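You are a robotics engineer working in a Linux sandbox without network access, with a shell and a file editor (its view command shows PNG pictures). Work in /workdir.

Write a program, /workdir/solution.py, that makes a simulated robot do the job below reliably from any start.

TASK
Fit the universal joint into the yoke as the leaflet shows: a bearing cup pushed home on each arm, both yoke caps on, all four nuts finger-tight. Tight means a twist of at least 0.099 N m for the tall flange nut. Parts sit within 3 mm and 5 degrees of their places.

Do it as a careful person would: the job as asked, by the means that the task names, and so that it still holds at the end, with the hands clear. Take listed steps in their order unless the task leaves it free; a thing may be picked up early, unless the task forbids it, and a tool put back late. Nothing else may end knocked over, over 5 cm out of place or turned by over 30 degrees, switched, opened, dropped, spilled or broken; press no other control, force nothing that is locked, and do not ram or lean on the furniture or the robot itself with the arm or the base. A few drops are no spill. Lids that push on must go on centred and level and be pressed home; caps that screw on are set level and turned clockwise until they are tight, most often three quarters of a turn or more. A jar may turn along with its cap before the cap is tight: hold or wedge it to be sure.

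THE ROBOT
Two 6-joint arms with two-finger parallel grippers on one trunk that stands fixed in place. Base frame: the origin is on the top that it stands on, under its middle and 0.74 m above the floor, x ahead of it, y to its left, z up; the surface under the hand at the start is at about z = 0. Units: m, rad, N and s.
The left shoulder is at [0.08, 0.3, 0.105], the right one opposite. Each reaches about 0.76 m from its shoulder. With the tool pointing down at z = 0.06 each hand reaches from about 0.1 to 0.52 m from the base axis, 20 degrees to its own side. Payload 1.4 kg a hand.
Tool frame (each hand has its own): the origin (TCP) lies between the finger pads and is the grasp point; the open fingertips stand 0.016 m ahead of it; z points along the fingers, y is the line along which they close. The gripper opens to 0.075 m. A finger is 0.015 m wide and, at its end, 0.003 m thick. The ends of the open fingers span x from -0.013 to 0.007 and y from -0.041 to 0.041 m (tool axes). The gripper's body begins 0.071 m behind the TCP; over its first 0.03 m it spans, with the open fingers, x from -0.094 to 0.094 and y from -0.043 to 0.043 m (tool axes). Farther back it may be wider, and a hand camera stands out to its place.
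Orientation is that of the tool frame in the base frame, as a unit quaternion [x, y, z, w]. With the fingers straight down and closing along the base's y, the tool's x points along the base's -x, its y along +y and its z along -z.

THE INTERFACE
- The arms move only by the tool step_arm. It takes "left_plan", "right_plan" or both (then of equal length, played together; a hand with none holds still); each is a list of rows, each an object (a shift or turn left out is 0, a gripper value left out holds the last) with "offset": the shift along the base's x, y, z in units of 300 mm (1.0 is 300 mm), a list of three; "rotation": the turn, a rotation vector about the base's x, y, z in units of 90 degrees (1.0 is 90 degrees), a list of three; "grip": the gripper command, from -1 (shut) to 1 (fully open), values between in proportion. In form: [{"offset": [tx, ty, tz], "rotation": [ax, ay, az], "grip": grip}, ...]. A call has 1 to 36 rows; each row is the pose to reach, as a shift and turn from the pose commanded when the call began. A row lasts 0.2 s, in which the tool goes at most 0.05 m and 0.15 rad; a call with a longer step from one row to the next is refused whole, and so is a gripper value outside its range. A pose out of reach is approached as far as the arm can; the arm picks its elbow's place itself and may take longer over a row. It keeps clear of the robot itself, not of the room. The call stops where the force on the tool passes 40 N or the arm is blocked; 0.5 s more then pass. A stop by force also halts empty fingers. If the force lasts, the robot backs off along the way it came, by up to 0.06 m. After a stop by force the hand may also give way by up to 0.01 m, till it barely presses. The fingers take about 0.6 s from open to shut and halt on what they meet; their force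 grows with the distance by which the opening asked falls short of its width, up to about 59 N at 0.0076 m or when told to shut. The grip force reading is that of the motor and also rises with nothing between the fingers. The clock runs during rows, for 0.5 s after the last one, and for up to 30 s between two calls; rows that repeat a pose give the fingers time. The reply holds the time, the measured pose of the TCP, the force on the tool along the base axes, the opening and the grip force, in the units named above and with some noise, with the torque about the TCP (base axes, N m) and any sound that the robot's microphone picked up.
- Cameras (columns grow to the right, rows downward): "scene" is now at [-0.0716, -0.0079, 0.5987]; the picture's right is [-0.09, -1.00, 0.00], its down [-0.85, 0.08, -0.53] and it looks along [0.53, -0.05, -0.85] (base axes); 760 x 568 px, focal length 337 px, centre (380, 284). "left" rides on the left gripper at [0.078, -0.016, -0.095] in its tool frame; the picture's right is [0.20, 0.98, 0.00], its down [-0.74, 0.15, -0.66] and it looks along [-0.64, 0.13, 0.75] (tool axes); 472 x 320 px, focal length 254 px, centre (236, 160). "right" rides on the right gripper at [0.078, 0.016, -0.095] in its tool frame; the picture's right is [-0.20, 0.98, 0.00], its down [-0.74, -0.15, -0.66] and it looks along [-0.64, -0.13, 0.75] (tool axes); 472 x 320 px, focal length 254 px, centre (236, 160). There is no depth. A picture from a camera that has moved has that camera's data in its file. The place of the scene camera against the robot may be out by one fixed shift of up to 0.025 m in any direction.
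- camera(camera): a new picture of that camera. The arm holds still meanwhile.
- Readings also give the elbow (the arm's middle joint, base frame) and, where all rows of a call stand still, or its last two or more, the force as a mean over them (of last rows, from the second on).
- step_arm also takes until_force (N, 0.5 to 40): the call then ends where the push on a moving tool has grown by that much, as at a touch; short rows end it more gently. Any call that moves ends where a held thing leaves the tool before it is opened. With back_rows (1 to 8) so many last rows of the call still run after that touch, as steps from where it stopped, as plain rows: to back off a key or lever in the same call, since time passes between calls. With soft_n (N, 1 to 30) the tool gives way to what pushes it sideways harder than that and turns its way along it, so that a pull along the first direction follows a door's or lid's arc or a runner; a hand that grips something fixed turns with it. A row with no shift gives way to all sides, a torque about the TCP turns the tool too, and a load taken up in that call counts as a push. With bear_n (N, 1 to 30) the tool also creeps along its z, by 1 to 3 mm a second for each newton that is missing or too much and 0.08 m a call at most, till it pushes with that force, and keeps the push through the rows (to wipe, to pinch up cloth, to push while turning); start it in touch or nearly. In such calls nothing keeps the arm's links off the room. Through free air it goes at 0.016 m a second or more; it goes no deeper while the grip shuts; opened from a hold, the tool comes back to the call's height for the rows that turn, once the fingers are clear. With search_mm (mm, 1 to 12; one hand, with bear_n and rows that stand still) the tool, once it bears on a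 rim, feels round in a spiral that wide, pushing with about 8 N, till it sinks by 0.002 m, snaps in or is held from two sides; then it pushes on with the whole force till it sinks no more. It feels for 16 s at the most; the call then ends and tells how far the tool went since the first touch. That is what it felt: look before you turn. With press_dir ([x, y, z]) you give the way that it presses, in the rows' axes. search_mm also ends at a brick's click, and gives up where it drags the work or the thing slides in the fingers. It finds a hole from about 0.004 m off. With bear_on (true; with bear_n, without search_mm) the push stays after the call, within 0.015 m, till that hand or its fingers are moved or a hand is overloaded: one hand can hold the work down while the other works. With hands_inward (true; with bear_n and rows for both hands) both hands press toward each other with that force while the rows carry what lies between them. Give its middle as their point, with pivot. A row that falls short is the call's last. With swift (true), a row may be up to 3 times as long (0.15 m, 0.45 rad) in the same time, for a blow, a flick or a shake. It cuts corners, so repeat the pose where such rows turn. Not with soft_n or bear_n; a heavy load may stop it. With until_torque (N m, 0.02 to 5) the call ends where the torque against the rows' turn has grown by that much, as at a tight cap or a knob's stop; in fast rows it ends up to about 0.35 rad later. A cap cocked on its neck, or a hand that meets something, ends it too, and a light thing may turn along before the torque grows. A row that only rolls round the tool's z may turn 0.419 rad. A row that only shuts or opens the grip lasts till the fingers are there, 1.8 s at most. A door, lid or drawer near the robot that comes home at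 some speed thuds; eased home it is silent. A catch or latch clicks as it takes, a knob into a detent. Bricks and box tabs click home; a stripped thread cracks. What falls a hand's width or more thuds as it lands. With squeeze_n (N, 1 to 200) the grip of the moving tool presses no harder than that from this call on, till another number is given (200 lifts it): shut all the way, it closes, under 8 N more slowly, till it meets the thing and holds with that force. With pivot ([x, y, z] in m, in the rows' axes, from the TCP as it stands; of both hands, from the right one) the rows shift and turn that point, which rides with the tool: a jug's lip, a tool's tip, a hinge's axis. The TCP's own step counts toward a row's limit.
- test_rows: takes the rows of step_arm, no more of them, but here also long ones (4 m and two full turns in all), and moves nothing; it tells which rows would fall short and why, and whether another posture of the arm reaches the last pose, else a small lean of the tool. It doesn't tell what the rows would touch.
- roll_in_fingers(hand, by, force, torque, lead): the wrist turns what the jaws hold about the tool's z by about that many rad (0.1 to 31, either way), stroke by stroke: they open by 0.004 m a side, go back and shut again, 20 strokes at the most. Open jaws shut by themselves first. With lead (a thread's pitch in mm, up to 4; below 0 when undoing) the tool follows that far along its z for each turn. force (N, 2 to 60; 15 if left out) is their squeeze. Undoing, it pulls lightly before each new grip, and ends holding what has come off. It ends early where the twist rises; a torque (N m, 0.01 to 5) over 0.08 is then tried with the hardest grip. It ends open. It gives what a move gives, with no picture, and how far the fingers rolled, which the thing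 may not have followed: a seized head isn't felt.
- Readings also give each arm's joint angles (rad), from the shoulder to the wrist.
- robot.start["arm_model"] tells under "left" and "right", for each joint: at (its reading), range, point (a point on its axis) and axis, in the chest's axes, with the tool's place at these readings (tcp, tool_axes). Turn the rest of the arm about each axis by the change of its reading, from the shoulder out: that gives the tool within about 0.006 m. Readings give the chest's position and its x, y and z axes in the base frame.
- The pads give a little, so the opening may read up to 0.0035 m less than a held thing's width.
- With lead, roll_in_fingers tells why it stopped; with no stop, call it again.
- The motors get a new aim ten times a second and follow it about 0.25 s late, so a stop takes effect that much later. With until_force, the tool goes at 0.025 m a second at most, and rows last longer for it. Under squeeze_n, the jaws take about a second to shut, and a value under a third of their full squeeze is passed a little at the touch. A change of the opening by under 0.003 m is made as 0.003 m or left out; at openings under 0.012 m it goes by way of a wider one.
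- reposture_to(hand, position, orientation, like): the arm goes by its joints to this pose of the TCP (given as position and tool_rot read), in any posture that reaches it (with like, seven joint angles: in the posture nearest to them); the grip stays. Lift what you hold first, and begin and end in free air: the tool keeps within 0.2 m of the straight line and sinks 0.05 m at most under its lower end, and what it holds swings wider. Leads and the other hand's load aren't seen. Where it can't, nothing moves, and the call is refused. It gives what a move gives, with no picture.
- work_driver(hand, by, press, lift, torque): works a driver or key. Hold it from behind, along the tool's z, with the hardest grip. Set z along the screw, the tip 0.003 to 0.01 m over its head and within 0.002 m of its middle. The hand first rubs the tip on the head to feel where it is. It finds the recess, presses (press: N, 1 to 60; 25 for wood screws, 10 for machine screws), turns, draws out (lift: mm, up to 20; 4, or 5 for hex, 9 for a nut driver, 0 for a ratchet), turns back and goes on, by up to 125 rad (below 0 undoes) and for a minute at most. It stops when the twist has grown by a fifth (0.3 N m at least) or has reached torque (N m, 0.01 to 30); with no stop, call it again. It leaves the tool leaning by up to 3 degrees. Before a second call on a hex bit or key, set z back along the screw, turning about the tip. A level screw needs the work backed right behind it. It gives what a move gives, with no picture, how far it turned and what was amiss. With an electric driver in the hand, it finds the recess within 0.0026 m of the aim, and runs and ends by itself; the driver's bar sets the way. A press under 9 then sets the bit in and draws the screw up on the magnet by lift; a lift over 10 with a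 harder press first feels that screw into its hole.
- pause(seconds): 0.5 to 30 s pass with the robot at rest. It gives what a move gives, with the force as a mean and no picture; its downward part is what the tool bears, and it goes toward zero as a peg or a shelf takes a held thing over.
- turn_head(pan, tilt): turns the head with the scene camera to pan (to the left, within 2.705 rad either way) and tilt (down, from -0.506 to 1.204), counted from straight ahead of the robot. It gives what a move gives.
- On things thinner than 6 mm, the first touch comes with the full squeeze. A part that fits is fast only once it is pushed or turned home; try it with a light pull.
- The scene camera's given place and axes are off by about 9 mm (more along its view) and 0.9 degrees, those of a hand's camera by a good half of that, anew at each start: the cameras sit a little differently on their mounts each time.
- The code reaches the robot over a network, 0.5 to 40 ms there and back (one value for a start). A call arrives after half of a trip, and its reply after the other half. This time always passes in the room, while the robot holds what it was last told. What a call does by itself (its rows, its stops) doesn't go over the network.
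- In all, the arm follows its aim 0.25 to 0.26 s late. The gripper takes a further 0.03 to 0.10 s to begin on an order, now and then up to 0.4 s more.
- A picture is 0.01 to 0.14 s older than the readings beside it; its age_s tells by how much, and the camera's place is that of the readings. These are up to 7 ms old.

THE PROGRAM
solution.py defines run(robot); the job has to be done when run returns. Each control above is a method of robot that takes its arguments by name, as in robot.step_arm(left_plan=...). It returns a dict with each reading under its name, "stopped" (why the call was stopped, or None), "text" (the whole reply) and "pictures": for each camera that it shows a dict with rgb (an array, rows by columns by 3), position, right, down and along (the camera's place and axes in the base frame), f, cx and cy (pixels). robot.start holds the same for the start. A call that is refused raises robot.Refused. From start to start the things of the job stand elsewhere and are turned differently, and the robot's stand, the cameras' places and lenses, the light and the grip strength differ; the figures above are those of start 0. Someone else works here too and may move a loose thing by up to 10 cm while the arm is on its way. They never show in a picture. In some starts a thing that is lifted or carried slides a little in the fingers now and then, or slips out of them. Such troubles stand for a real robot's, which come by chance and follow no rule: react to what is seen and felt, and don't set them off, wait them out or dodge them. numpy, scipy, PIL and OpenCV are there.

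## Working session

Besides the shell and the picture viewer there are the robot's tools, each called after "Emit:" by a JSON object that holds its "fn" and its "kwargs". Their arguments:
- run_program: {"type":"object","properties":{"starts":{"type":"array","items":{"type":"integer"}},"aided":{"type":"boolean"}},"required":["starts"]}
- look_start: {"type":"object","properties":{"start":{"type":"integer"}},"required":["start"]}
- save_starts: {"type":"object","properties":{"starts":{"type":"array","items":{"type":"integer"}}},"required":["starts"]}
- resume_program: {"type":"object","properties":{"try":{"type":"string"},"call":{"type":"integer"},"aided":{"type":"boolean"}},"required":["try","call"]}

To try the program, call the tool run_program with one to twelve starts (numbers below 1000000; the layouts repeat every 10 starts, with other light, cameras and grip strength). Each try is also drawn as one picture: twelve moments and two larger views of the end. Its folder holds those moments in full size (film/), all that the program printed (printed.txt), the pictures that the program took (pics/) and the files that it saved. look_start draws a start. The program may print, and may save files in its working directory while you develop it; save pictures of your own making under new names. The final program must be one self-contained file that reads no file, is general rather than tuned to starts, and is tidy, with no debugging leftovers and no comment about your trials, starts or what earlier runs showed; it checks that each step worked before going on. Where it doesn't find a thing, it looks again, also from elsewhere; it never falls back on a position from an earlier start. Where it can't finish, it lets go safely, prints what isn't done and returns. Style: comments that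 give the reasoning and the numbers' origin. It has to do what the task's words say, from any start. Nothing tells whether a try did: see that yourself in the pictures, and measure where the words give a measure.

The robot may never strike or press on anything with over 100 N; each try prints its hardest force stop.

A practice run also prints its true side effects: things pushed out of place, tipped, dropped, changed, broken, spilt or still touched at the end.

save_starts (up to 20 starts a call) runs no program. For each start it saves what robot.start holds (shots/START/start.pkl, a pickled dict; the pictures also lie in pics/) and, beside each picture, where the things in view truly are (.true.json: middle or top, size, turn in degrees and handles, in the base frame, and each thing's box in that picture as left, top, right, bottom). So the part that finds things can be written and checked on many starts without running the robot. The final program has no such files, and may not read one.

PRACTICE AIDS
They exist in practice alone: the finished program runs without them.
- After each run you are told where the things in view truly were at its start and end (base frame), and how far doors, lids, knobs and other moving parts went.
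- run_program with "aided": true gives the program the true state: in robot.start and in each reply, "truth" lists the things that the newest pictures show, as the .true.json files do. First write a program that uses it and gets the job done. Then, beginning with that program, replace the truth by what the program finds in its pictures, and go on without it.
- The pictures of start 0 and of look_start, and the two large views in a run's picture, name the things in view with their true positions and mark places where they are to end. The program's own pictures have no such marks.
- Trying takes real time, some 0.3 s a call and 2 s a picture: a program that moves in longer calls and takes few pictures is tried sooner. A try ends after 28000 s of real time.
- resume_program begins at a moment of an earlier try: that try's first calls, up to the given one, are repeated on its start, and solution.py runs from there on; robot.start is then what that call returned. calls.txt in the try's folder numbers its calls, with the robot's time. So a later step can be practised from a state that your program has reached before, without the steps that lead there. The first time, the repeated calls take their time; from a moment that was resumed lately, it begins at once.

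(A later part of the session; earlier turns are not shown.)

```bash
cd /workdir; grep -h "locate merit" runs/035*/log.txt | awk '{printf "%.1f\n",$4}' | sort -n | uniq -c | tr '\n' ';'; echo; for s in 10 12 13 16; do echo == $s; grep -v "  fit " runs/035_start$s/log.txt | grep -B7 "no longer\|no way to\|refused\|did not close" | sed 's/ at\[[^]]*\]//' | grep -v "travel\|open_to 0.0" | cut -c1-170; done
```

```text
      3 0.0;      1 0.6;      2 0.7;      1 0.8;      1 0.9;      3 1.0;      6 1.1;     23 1.2;     45 1.3;     68 1.4;     41 1.5;     16 1.6;     15 1.7;      5 1.8;
== 10
[76] > confirm  cup[286.5 -254.9 21.3 0.0 0.0 55.0] truth [7 2 1] y-36.0 t90 t=156.4 real=151
[76]    identify  [286.5 -254.9 21.3] -> cup[287.3 -256.4 21.3 0.0 0.0 53.6] truth [6 3 1] y-36.0 t90 (3.1s) 
[76]       locate merit 1.24
[76]    relocate -> [287.2 -256.4 22.0 -0.2 0.3 53.7] (0.1s) truth [6 3 -0] y-36.0 t90
[77]    glide ->  (0.0s) miss[1.1 -1.4 1.1 0.3 -0.2 -0.3] w=41.0 g=0.0 F=[1.0, -1.5, 0.4] M=[-0.04, 0.04, 0.04]
[78]       locate merit 0.81
[78] PRINT Working on the cup of the first saddle: the cup is no longer where it was.
--
[722] > pick t=1268.9 real=1512
[722]    find nut [204.3 -109.0 0.0] -> nut[136.2 -133.3 9.3 70.2 -38.2 -23.6] truth [2 1 -2] y134.0 t90 (0.0s) 
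[722]    pick nut[136.2 -133.3 9.3 70.2 -38.2 -23.6] truth [2 1 -2] y134.0 t90 -> Choice(8.1 left w=0.015 short=None grasp[0.0 12.6 5.0 69.3 69.3 -69.3]) (0.5s) 
[725] > confirm  nut[136.2 -133.3 9.3 70.2 -38.2 -23.6] truth [2 1 -2] y134.0 t90 t=1297.4 real=1537
[725]    identify  [136.2 -133.3 9.3] ->  (2.8s) 
[725]       locate merit 0.66
[725] PRINT Working on the third nut: the nut is no longer where it was.
--
[882] > park t=1580.4 real=1902
[888] > confirm  nut[136.4 -133.6 9.6 81.1 0.5 -69.2] truth [2 2 -3] y134.0 t90 t=1621.0 real=1950
[888]    identify  [136.4 -133.6 9.6] ->  (2.6s) 
[888]       locate merit 0.72
[888] PRINT Working on the fourth nut: the nut is no longer where it was.
--
[902] > visit [133.9 -129.6 8.0] t=1666.8 real=2015
[904] > take_in  [133.9 -129.6 8.0] t=1678.7 real=2026
[904]    identify  [139.7 -126.0 8.0] -> nut[136.4 -132.7 8.0 77.7 -49.3 -18.7] truth [2 1 -1] y134.0 t90 (3.9s) 
[904] < take_in 
[904]    find nut [136.4 -133.6 0.0] -> nut[136.4 -132.7 8.0 77.7 -49.3 -18.7] truth [2 1 -1] y134.0 t90 (35.0s) 
[904]    pick nut[136.4 -132.7 8.0 77.7 -49.3 -18.7] truth [2 1 -1] y134.0 t90 -> Choice(inf right w=0.013000000000000001 short=None grasp[0.0 0.0 13.5 0.0 180.0 0.0]) (0
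[904] PRINT Working on the fourth nut: there is no way to take the nut.
--
[933] > visit [134.3 -130.3 8.0] t=1812.7 real=2221
[935] > take_in  [134.3 -130.3 8.0] t=1823.2 real=2232
[935]    identify  [139.1 -125.9 8.0] -> nut[136.4 -132.8 8.0 77.0 -50.0 -19.1] truth [2 1 -1] y134.0 t90 (3.9s) 
[935] < take_in 
[935]    find nut [136.4 -132.7 0.0] -> nut[136.4 -132.8 8.0 77.0 -50.0 -19.1] truth [2 1 -1] y134.0 t90 (28.4s) 
[935]    pick nut[136.4 -132.8 8.0 77.0 -50.0 -19.1] truth [2 1 -1] y134.0 t90 -> Choice(inf right w=0.013000000000000001 short=None grasp[0.0 0.0 13.5 0.0 180.0 0.0]) (0
[935] PRINT Working on the fourth nut: there is no way to take the nut.
== 12
[305]    find cup [264.8 -84.6 0.0] -> cup[220.4 -424.3 21.3 0.0 0.0 -3.0] truth [-5 164 1] y-94.0 t90 (29.2s) 
[305]    pick cup[220.4 -424.3 21.3 0.0 0.0 -3.0] truth [-5 164 1] y-94.0 t90 -> Choice(1.7 right w=0.027 short=None grasp[-5.5 0.0 13.0 0.0 160.0 0.0]) (0.4s) 
[308] > confirm  cup[220.4 -424.3 21.3 0.0 0.0 -3.0] truth [-5 164 1] y-94.0 t90 t=560.6 real=569
[308]    identify  [220.4 -424.3 21.3] ->  (3.6s) 
[308]       locate merit 0.56
[308] PRINT Working on the cup of the second free arm: the cup is no longer where it was.
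--
[465] > park t=825.0 real=935
[469] > confirm  nut[316.0 -74.6 16.5 0.0 0.0 12.0] truth [2 -1 1] y103.0 t0 t=838.6 real=945
[469]    identify  [316.0 -74.6 16.5] ->  (1.4s) 
[469]       locate merit 0.00
[469] PRINT Working on the first nut: the nut is no longer where it was.
[469] > pick t=838.6 real=947
[469]    find nut [316.0 -74.6 0.0] -> nut[249.5 -187.1 6.5 0.0 0.0 54.4] truth [0 1 0] y-156.0 t0 (0.0s) 
[469]    pick nut[249.5 -187.1 6.5 0.0 0.0 54.4] truth [0 1 0] y-156.0 t0 -> Choice(inf right w=0.013000000000000001 short=None grasp[0.0 0.0 13.5 0.0 180.0 0.0]) (0.6s) 
[469] PRINT Working on the first nut: there is no way to take the nut.
--
[951]    find nut [264.8 -84.6 0.0] -> nut[316.1 -75.6 16.5 0.0 0.0 12.6] truth [2 -0 1] y103.0 t0 (70.3s) 
[951]    pick nut[316.1 -75.6 16.5 0.0 0.0 12.6] truth [2 -0 1] y103.0 t0 -> Choice(0.8 right w=0.013000000000000001 short=None grasp[3.5 0.0 14.1 0.0 180.0 0.0]) (0.3s) 
[954] > confirm  nut[316.1 -75.6 16.5 0.0 0.0 12.6] truth [2 -0 1] y103.0 t0 t=1715.7 real=2089
[954]    identify  [316.1 -75.6 16.5] ->  (1.4s) 
[954]       locate merit 0.00
[954] PRINT Working on the fourth nut: the nut is no longer where it was.
--
[988]    find nut [316.1 -75.6 0.0] -> nut[316.5 -75.3 16.5 0.0 0.0 14.9] truth [1 -0 1] y103.0 t0 (60.8s) 
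[988]    pick nut[316.5 -75.3 16.5 0.0 0.0 14.9] truth [1 -0 1] y103.0 t0 -> Choice(2.2 right w=0.013000000000000001 short=None grasp[3.5 0.0 14.1 0.0 180.0 0.0]) (0.3s) 
[991] > confirm  nut[316.5 -75.3 16.5 0.0 0.0 14.9] truth [-28 -42 76] y90.0 t0 t=1838.7 real=2256
[991]    identify  [316.5 -75.3 16.5] ->  (1.6s) 
[991]       locate merit 0.00
[991] PRINT Working on the fourth nut: the nut is no longer where it was.
== 13
[26]    relocate -> [202.5 -337.8 11.8 0.8 -0.3 40.7] (0.3s) truth [4 4 0] y131.0 t0
[27]    glide ->  (0.0s) miss[0.0 -0.4 -0.7 -0.3 -0.2 -0.1] w=30.0 g=0.0 F=[-0.5, 0.9, 0.9] M=[-0.03, 0.04, 0.0]
[28]       locate merit 1.34
[28]    relocate -> [202.4 -337.8 11.7 0.7 -0.4 40.6] (0.3s) truth [5 4 0] y131.0 t0
[29]    open_to 0 ->  (0.0s) w=19.2 g=27.6 F=[-1.8, 0.1, 1.0] M=[0.02, -0.07, -0.02]
[31]    glide ->  (0.0s) miss[0.5 0.3 -1.9 0.2 0.1 -0.0] w=30.2 g=0.1 F=[0.6, -0.4, -1.3] M=[-0.01, -0.02, 0.0]
[31] PRINT Working on the spider: the fingers did not close on the spider as they should.
--
[387] < calibrate errors [0.1 1.2 -0.5 -1.3 -0.2 -6.4 -0.0 -1.1 0.3 -0.9 -0.0 0.0] base [10.5 19.8 0.0] true [16.0 16.0 0.0] mount [6.6 -1.6 -8.3 -0.1 -0.6 0.3] 0.96
[387] > pick t=717.0 real=865
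[387]    find cup [219.8 -153.5 0.0] -> cup[194.8 -133.2 18.5 6.3 89.8 -6.3] truth [1 0 0] y-71.0 t0 (0.0s) 
[387]    pick cup[194.8 -133.2 18.5 6.3 89.8 -6.3] truth [1 0 0] y-71.0 t0 -> Choice(inf right w=0.027 short=None grasp[-6.3 0.0 12.0 0.0 180.0 0.0]) (4.5s) 
[387] PRINT Working on the cup of the second saddle: there is no way to take the cup.
== 16
[679] > screw t=1194.4 real=1353
[684]    glide ->  (0.0s) miss[-1.8 -2.2 0.7 -0.2 0.3 0.1] w=22.0 g=0.1 F=[1.3, 2.5, 1.7] M=[0.0, 0.05, -0.04]
[685]    open_to 0 ->  (0.0s) w=12.2 g=28.8 F=[-1.5, 0.8, -0.6] M=[0.0, -0.16, 0.0]
[686]    turn None by 192 w=12.2 g=28.4 F=[2.4, 3.6, -0.1] M=[0.02, 0.08, 0.06]
[688] PRINT Working on the third nut: step_arm was refused: row 1 steps farther than a row can; nothing moved.
--
[697]    open_to 0 ->  (0.0s) w=12.2 g=29.2 F=[0.0, 0.2, 0.6] M=[0.03, -0.02, 0.04]
[698]    turn None by 149 w=12.2 g=29.6 F=[-0.8, -0.2, 0.8] M=[0.05, -0.04, 0.01]
[703]    glide ->  (0.0s) miss[0.7 0.1 1.5 0.2 -0.1 0.3] w=22.2 g=0.1 F=[0.4, 0.1, 1.4] M=[-0.02, 0.04, -0.03]
[704]    open_to 0 ->  (0.0s) w=14.0 g=29.3 F=[-1.5, -1.1, 4.4] M=[0.12, 0.06, 0.04]
[705]    turn None by 137 w=14.0 g=28.8 F=[0.8, 1.0, 0.7] M=[0.07, -0.22, 0.05]
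[707] PRINT Working on the third nut: step_arm was refused: row 1 steps farther than a row can; nothing moved.
```

```bash
cd /workdir && wc -l src/*.py && cat tools/x.sh && cat src/geo.py src/parts.py
```

```text
   313 src/arm.py
   277 src/bench.py
   145 src/dbg.py
    28 src/draw.py
   190 src/geo.py
   472 src/job.py
   120 src/kinds.py
   183 src/parts.py
   289 src/plan.py
   192 src/scout.py
   239 src/vision.py
  2448 total
#!/bin/bash
# x.sh [until] [checkpoint] -> development build ; x.sh final -> clean build
cd /workdir; M="src/geo.py src/parts.py src/vision.py src/kinds.py src/arm.py src/bench.py src/plan.py src/scout.py src/job.py"
if [ "$1" = final ]; then tools/mk.sh $M; exit; fi
echo -e "\nUNTIL=${1:-99};RESUME='${2:+/workdir/$2}'" > v/cfg.py
tools/mk.sh $M src/draw.py v/cfg.py src/dbg.py $3
import copy
import itertools
import math

import cv2
import numpy as np
from scipy import ndimage
from scipy.optimize import least_squares
from scipy.sparse.csgraph import dijkstra
from scipy.spatial import ConvexHull
from scipy.spatial.transform import Rotation

MM = 0.001
DEG = math.pi / 180
EX, EY, EZ = np.eye(3)


# ---------------------------------------------------------------- poses (4 x 4)

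def turn(vector):
    return Rotation.from_rotvec(np.array(vector, float)).as_matrix()


def turn_vector(matrix):
    return Rotation.from_matrix(matrix).as_rotvec()


def pose(place=(0, 0, 0), axes=None):
    T = np.eye(4)
    T[:3, 3] = place
    if axes is not None:
        T[:3, :3] = axes
    return T


def spin(vector):
    return pose(axes=turn(vector))


def lying_at(place, yaw):
    return pose(place, turn(yaw * EZ))


def inverse(T):
    return pose(-T[:3, :3].T @ T[:3, 3], T[:3, :3].T)


def carry(T, points):
    return np.asarray(points, float) @ T[:3, :3].T + T[:3, 3]


def carry_each(poses, points):
    return np.asarray(points, float) @ poses[..., :3, :3].swapaxes(-1, -2) + poses[..., None, :3, 3]


def gap(A, B):
    """Shift and turn (six numbers, outer axes) that take pose A to pose B."""
    return np.r_[B[:3, 3] - A[:3, 3], turn_vector(B[:3, :3] @ A[:3, :3].T)]


def nudged(T, step):
    """The pose whose gap from T is step."""
    return pose(T[:3, 3] + step[:3], turn(step[3:]) @ T[:3, :3])


def size(vector):
    return float(np.linalg.norm(vector))


def unit(vectors):
    vectors = np.asarray(vectors, float)
    return vectors / (np.linalg.norm(vectors, axis=-1, keepdims=True) + 1e-12)


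def wrap(angle, period=2 * math.pi):
    return (angle + period / 2) % period - period / 2


def heading(vector):
    return math.atan2(vector[1], vector[0])


def circle(centre, axis, radius, count, arc=(0, 360)):
    """Points round an axis. Round a level axis the arc from 0 to 180 degrees is the lower half."""
    u = unit(np.cross(axis, EZ if abs(unit(axis)[2]) < 0.9 else EY))
    angles = (arc[0] + (np.arange(count)[:, None] + 0.5) / count * (arc[1] - arc[0])) * DEG
    return np.add(centre, radius * (np.cos(angles) * u + np.sin(angles) * np.cross(unit(axis), u)))


def grid(*axes):
    return np.array(list(itertools.product(*axes)), float)


def segment_distance(points, a, b):
    along = np.clip(((points - a) * (b - a)).sum(-1, keepdims=True) / (((b - a) ** 2).sum(-1, keepdims=True) + 1e-12), 0, 1)
    return np.linalg.norm(points - a - along * (b - a), axis=-1)


def belief(shift_mm, turn_deg, axes=np.eye(3)):
    """How firmly a pose is known (inverse covariance), from its spreads along and about the axes."""
    spreads = np.r_[np.ones(3) * shift_mm * MM, np.ones(3) * turn_deg * DEG]
    both = np.kron(np.eye(2), axes)
    return both @ np.diag(spreads ** -2.0) @ both.T


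# ---------------------------------------------------------------- shapes

class Shape:
    """A part as a camera sees it: edges to look for, convex pieces that hide things. Given in mm."""

    def __init__(self):
        self.points, self.tangents = np.zeros((0, 3)), np.zeros((0, 3))
        self.weights, self.radii = np.zeros(0), np.zeros(0)
        self.pieces = []        # the corners and the face planes of each
        self.planes, self.first_plane, self.corners = np.zeros((0, 4)), [], np.zeros((0, 3))
        self.reach = 0.0
        self.spots, self.spot_colours = np.zeros((0, 3)), []

    def _edge(self, points, tangents, weight, radius=0.0):
        count = len(points)
        self.points = np.vstack([self.points, np.asarray(points) * MM])
        self.tangents = np.vstack([self.tangents, np.broadcast_to(unit(tangents), (count, 3))])
        self.weights = np.r_[self.weights, np.full(count, weight)]
        self.radii = np.r_[self.radii, np.full(count, radius * MM)]

    def line(self, a, b, count, weight=1.0, radius=0.0):
        a, b = np.array(a, float), np.array(b, float)
        self._edge(a + np.outer((np.arange(count) + 0.7) / (count + 0.4), b - a), b - a, weight, radius)

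    def ring(self, centre, axis, radius, count, weight=1.0, arc=(0, 360)):
        points = circle(centre, axis, radius, count, arc)
        self._edge(points, np.cross(axis, points - centre), weight)

    def flanks(self, a, b, radius, count, weight=1.0):
        """The two outlines of a cylinder; they move round it with the eye."""
        for side in (1, -1):
            self.line(a, b, count, weight, side * radius)

    def paint(self, colour, spots):
        """Points of the surface that have a telling colour."""
        self.spots = np.vstack([self.spots, np.array(spots, float) * MM])
        self.spot_colours += [colour] * len(spots)

    def solid(self, corners):
        corners = np.array(corners, float) * MM
        planes = np.unique(ConvexHull(corners).equations.round(7), axis=0)
        self.pieces.append((corners, planes))
        self.first_plane.append(len(self.planes))
        self.planes, self.corners = np.vstack([self.planes, planes]), np.vstack([self.corners, corners])
        self.reach = np.linalg.norm(self.corners, axis=1).max()

    def block(self, xs, ys, zs):
        self.solid(grid(xs, ys, zs))

    def rod(self, a, b, radius, end_radius=None, sides=12):
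        axis = np.subtract(b, a)
        self.solid(np.vstack([circle(a, axis, radius, sides), circle(b, axis, end_radius or radius, sides)]))

    def outline(self, eye):
        """Edge points as seen from the eye (in the part's frame)."""
        to_eye = eye - self.points
        to_eye -= self.tangents * (to_eye * self.tangents).sum(1, keepdims=True)
        sine = np.clip(np.abs(self.radii) / (np.linalg.norm(to_eye, axis=1) + 1e-9), 0, 1)[:, None]
        to_eye, radii = unit(to_eye), self.radii[:, None]
        return self.points + radii * np.sqrt(1 - sine ** 2) * np.cross(self.tangents, to_eye) + np.abs(radii) * sine * to_eye

    def hides(self, eye, points, margin):
        """Which points are behind or in a piece, grown by the margin, as seen from the eye."""
        if not len(points):
            return np.zeros(0, bool)
        depth = (points @ self.planes[:, :3].T + self.planes[:, 3] - margin).astype(np.float32)
        slope = ((eye - points) @ self.planes[:, :3].T).astype(np.float32)
        with np.errstate(divide="ignore", invalid="ignore"):
            crossing = -depth / slope
        enter = np.maximum.reduceat(np.where(slope < 0, crossing, 0), self.first_plane, axis=1)
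        leave = np.minimum.reduceat(np.where(slope >= 0, crossing, 1), self.first_plane, axis=1)
        return (np.maximum(enter, 0) < np.minimum(leave, 1)).any(1)

    def distance(self, points):
        """A lower bound of each point's distance from the part, below 0 inside it."""
        points = np.ascontiguousarray(points.T, np.float32)
        nearest = np.full(points.shape[1], np.inf, np.float32)
        for corners, planes in self.pieces:
            low, high = (limit.astype(np.float32)[:, None] for limit in (corners.min(0), corners.max(0)))
            distance = np.sqrt((np.maximum(np.maximum(low - points, points - high), 0) ** 2).sum(0))
            close = np.flatnonzero(distance <= np.maximum(nearest, 0))       # only there do the faces matter
            faces = (planes[:, :3].astype(np.float32) @ points[:, close] + planes[:, 3:].astype(np.float32)).max(0)
            distance[close] = np.where(distance[close] > 0, np.maximum(distance[close], faces), faces)
            nearest = np.minimum(nearest, distance)
        return nearest


# The measures below (mm) are those of the kit and of the gripper, taken from close pictures.
# The yoke's frame: origin on the bench under its middle, x from saddle to saddle, z up.
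AXIS_HEIGHT = 66        # top of the saddles, and the height of the seated spider's arms
STUD_X, STUD_Y, STUD_TOP = 33, 23, 97
PLATE_TOP, BOARD_TOP = 10, 8
ARM_END = 38.5          # half the spider's span
CUP_HALF, CUP_RADIUS, CUP_SEAL = 8.5, 13.5, 3.2
CAP_HEIGHT, NUT_HEIGHT = 19, 13


def yoke_shape():
    s, top = Shape(), AXIS_HEIGHT
    s.block((-70, 70), (-52, 52), (0, PLATE_TOP))
    s.rod((0, 0, PLATE_TOP), (0, 0, 32), 24)
    s.block((-40.5, 40.5), (-32.5, 32.5), (32, 42))
    s.rod((0, 0, top - 15.7), (0, 0, top - 12.5), 22.6, sides=24)
    s.ring((0, 0, top - 12.5), EZ, 22.6, 48)
    s.ring((0, 0, top - 15.7), EZ, 22.6, 48)
    s.paint("yellow", np.vstack([circle((0, 0, top - 12.5), EZ, r, 12) for r in (8, 18)]))
    s.paint("blue", np.vstack([grid((-64, -48, 48, 64), (-20, 0, 20), [PLATE_TOP]),
                               grid((-36, -12, 12, 36), (-45, 45), [PLATE_TOP])]))
    for a in (1, -1):
        s.line((-69.7, a * 51.8, 8.6), (69.7, a * 51.8, 8.6), 24)
        s.line((a * 69.7, -51.8, 8.6), (a * 69.7, 51.8, 8.6), 18)
        s.line((-40, a * 32.7, 34), (40, a * 32.7, 34), 14, 0.4)
        s.line((a * 40.7, -32, 34), (a * 40.7, 32, 34), 12, 0.4)
        s.block((a * 25, a * 41), (-32.8, 32.8), (42, top - 14))
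        for x in (25, 41):
            s.ring((a * x, 0, top), EX, 14, 14, arc=(10, 170))
        for b in (1, -1):
            foot, head = (a * STUD_X, b * STUD_Y, top), (a * STUD_X, b * STUD_Y, STUD_TOP - 1)
            s.rod(foot, head, 4)
            s.flanks(foot, head, 4, 10)
            s.ring(foot, EZ, 4, 10)
            s.ring(head + EZ, EZ, 3, 10)
            s.paint("bright", np.linspace(foot, head, 5)[1:])
            pin = np.array([a * 14.55, b * 14.55, top - 12.5])
            s.rod(pin, pin + 9 * EZ, 2.6, sides=8)
            s.flanks(pin, pin + 5 * EZ, 2.6, 2, 0.5)
            s.rod((a * 56, b * 38, PLATE_TOP), (a * 56, b * 38, 15), 7.5, sides=8)
            s.ring((a * 56, b * 38, 11), EZ, 8.3, 14, 0.5)
            s.paint("bright", [(a * 56, b * 38, 15)])
            s.block((a * 25, a * 41), (b * 14, b * 32.8), (42, top))
            s.solid([(a * x, b * y, top - z) for x in (25, 41) for y, z in ((3, 14), (14, 14), (14, 4))])
            s.paint("brown", grid((a * 27, a * 39), (b * 16.5, b * 30), [top]))
            for x in (25, 41):
                s.line((a * x, b * 14, top), (a * x, b * 32.8, top), 6)
                s.line((a * x, b * 32.8, 42), (a * x, b * 32.8, top), 7)
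            for y in (14, 32.8):
                s.line((a * 25, b * y, top), (a * 41, b * y, top), 5)
    return s


def spider_shape():
    s = Shape()
    s.rod(-9.5 * EZ, 9.5 * EZ, 17, sides=16)
    for face in (EZ, -EZ):
        s.rod(9.5 * face, 12 * face, 17, 14.5, sides=16)
        s.ring(12 * face, EZ, 14.5, 28, 0.5)
        s.ring(9.5 * face, EZ, 17, 28)
        s.paint("dull", np.vstack([circle(12 * face, EZ, r, 8) for r in (5, 11)]))
    for arm in (EX, -EX, EY, -EY):
        s.rod(12 * arm, 24 * arm, 10)
        s.rod(24 * arm, (ARM_END - 1.6) * arm, 8)
        s.flanks(16 * arm, 24 * arm, 10, 3)
        s.flanks(24 * arm, (ARM_END - 1.6) * arm, 8, 5)
        s.ring(24 * arm, arm, 10, 16, 0.5)
        s.ring(24 * arm, arm, 8, 16)
        s.ring((ARM_END - 1.6) * arm, arm, 8, 14, 0.5)
        s.ring(ARM_END * arm, arm, 6.6, 14)
        s.paint("dull", circle(21 * arm, arm, 10, 8))
        s.paint("bright", np.vstack([circle(x * arm, arm, 8, 10) for x in (27, 33)]))
    return s


def cup_shape():
    """The mouth, with its black seal and its red inside, faces +x."""
    s, end, chamfer, seal = Shape(), CUP_HALF * EX, (1 - CUP_HALF) * EX, (CUP_HALF - CUP_SEAL) * EX
    s.rod(-end, chamfer, 12.75, CUP_RADIUS, sides=20)
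    s.rod(chamfer, seal, CUP_RADIUS, sides=20)
    s.rod(seal, end, 13, sides=20)
    s.flanks(chamfer, seal, CUP_RADIUS, 7)
    for centre, radius in ((-end, 12.75), (chamfer, CUP_RADIUS), (seal, CUP_RADIUS), (end, 13)):
        s.ring(centre, EX, radius, 36)
    s.paint("dark", np.vstack([circle((seal + end) / 2, EX, 13, 24), circle(end, EX, 11, 12)]))
    s.paint("red", circle(end, EX, 4.5, 10))
    s.paint("bright", np.vstack([circle(x * EX, EX, CUP_RADIUS, 12) for x in (-5, 2)]))
    return s


def cap_shape():
    """The origin lies in the middle of the block; the arch opens to -z."""
    s, h = Shape(), CAP_HEIGHT / 2
    s.block((-33, 33), (-8, 8), (14 - h, h))
    s.paint("dull", np.vstack([grid(np.linspace(-30, 30, 11), (-5, 5), [h]), grid((-29, -18, 18, 29), (-5, 5), [-h]),
                               grid((-29, -18, 18, 29), (-8, 8), (-5, 5))]))
    for a in (1, -1):
        s.block((a * 14, a * 33), (-8, 8), (-h, h))
        s.solid([(a * x, y, z - h) for y in (-8, 8) for x, z in ((3, 14), (14, 14), (14, 4))])
        s.line((-33, a * 7.9, h), (33, a * 7.9, h), 24)
        s.ring((0, a * 7.9, -h), EY, 14, 16, arc=(190, 350))
        for z in (-h, h):
            s.line((a * 33, -8, z), (a * 33, 8, z), 6)
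            s.ring((a * STUD_Y, 0, z), EZ, 4.35, 16)
        for b in (1, -1):
            s.line((a * 33, b * 7.9, -h), (a * 33, b * 7.9, h), 6)
            s.line((a * 14, b * 7.9, -h), (a * 33, b * 7.9, -h), 6)
    return s


def nut_shape():
    """The origin lies at half height; the flange is at -z and two flats face along y."""
    s, h = Shape(), NUT_HEIGHT / 2
    corners = [7.45 * np.array([math.cos(k * 60 * DEG), math.sin(k * 60 * DEG), 0]) for k in range(7)]
    s.rod(-h * EZ, (1 - h) * EZ, 8.2)
    s.solid([corner + z * EZ for corner in corners for z in (1 - h, h)])
    s.ring(h * EZ, EZ, 4, 20)
    s.ring(-h * EZ, EZ, 4, 20)
    s.ring((0.7 - h) * EZ, EZ, 8.2, 28)
    for a, b in zip(corners, corners[1:]):
        s.line(a + h * EZ, b + h * EZ, 4)
        s.line(a + (2 - h) * EZ, a + h * EZ, 4, 0.5)
        s.paint("grey", [(a + b) / 2 + z * EZ for z in (-1, 3)])
    for z in (-h, h):
        s.paint("grey", circle(z * EZ, EZ, 5.4, 12))
        s.paint("dull", circle(z * EZ, EZ, 1.8, 8))
    return s


# A finger's sections from the tip back: z, front x, back x, inner face's y, outer face's y.
FINGER_SECTIONS = ((14.8, 5.9, -4.8, 0.1, 2.8), (4.8, 6.1, -14.3, 0.1, 4.6), (-5.2, 6, -23, 0.4, 6.3),
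                   (-18.2, 6.5, -34.7, 1.2, 9.4), (-33.2, 6.5, -48.4, 2.2, 16), (-49.2, 6.4, -62.6, 3.1, 22.6))


def finger_shape(side):
    """One finger in the tool's frame, as it stands when the gripper is shut."""
    s = Shape()
    sections = [np.array([(front, side * inner, z), (front, side * outer, z), (back, side * inner, z),
                          (back, side * (0.4 * inner + 0.6 * outer), z)])
                for z, front, back, inner, outer in FINGER_SECTIONS]
    s.line(sections[0][0], sections[0][1], 2, 2)
    s.line(sections[0][0], sections[0][2], 4)
    for a, b in zip(sections, sections[1:]):
        s.solid(np.vstack([a, b]))
        s.line(a[1], b[1], 7)
        s.line(a[2], b[2], 7)
        s.paint("dull", [(a + b).mean(0) / 2 * [0, 1, 1] + 6.6 * EX])
    s.block((-94, 7), (side * 3, side * 25), (-72, -49))
    return s


def finger_skin():
    """Points on the finger at +y, close enough together that no stud fits between them.

    It is taken as a plain wedge, a little fuller than it looks.
    """
    points = []
    for z in (16, 12, 7, 1, -5, -11, -17, -24, -32, -40, -48):
        back, outer = np.interp(z, (-48, 12.5, 16), (-62, -7, -7)), np.interp(z, (-48, 16), (22, 2.6))
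        points += list(np.linspace((7, outer, z), (back, outer, z), 2 + int((7 - back) / 7)))
        points += [(7, 0, z), (back, 0, z)]
    return np.array(points) * MM


def cradle_shape():
    """The rails that a cup lies between on the parts board, in the cup's frame; as wide as the open fingers."""
    s = Shape()
    s.block((-13, 13), (-23, 23), (-22, -6.5))
    return s


def leaflet_shape():
    """The leaflet on its stand, as a wedge. It faces -y; the origin is under its middle."""
    s = Shape()
    s.solid([(x, y, z) for x in (-210, 210) for y, z in ((-96, 0), (40, 265), (60, 265), (96, 0))])
    return s


CRADLE, LEAFLET, FINGER_SKIN = cradle_shape(), leaflet_shape(), finger_skin()
YOKE, SPIDER, CUP, CAP, NUT = yoke_shape(), spider_shape(), cup_shape(), cap_shape(), nut_shape()
FINGERS = {side: finger_shape(side) for side in (1, -1)}
```

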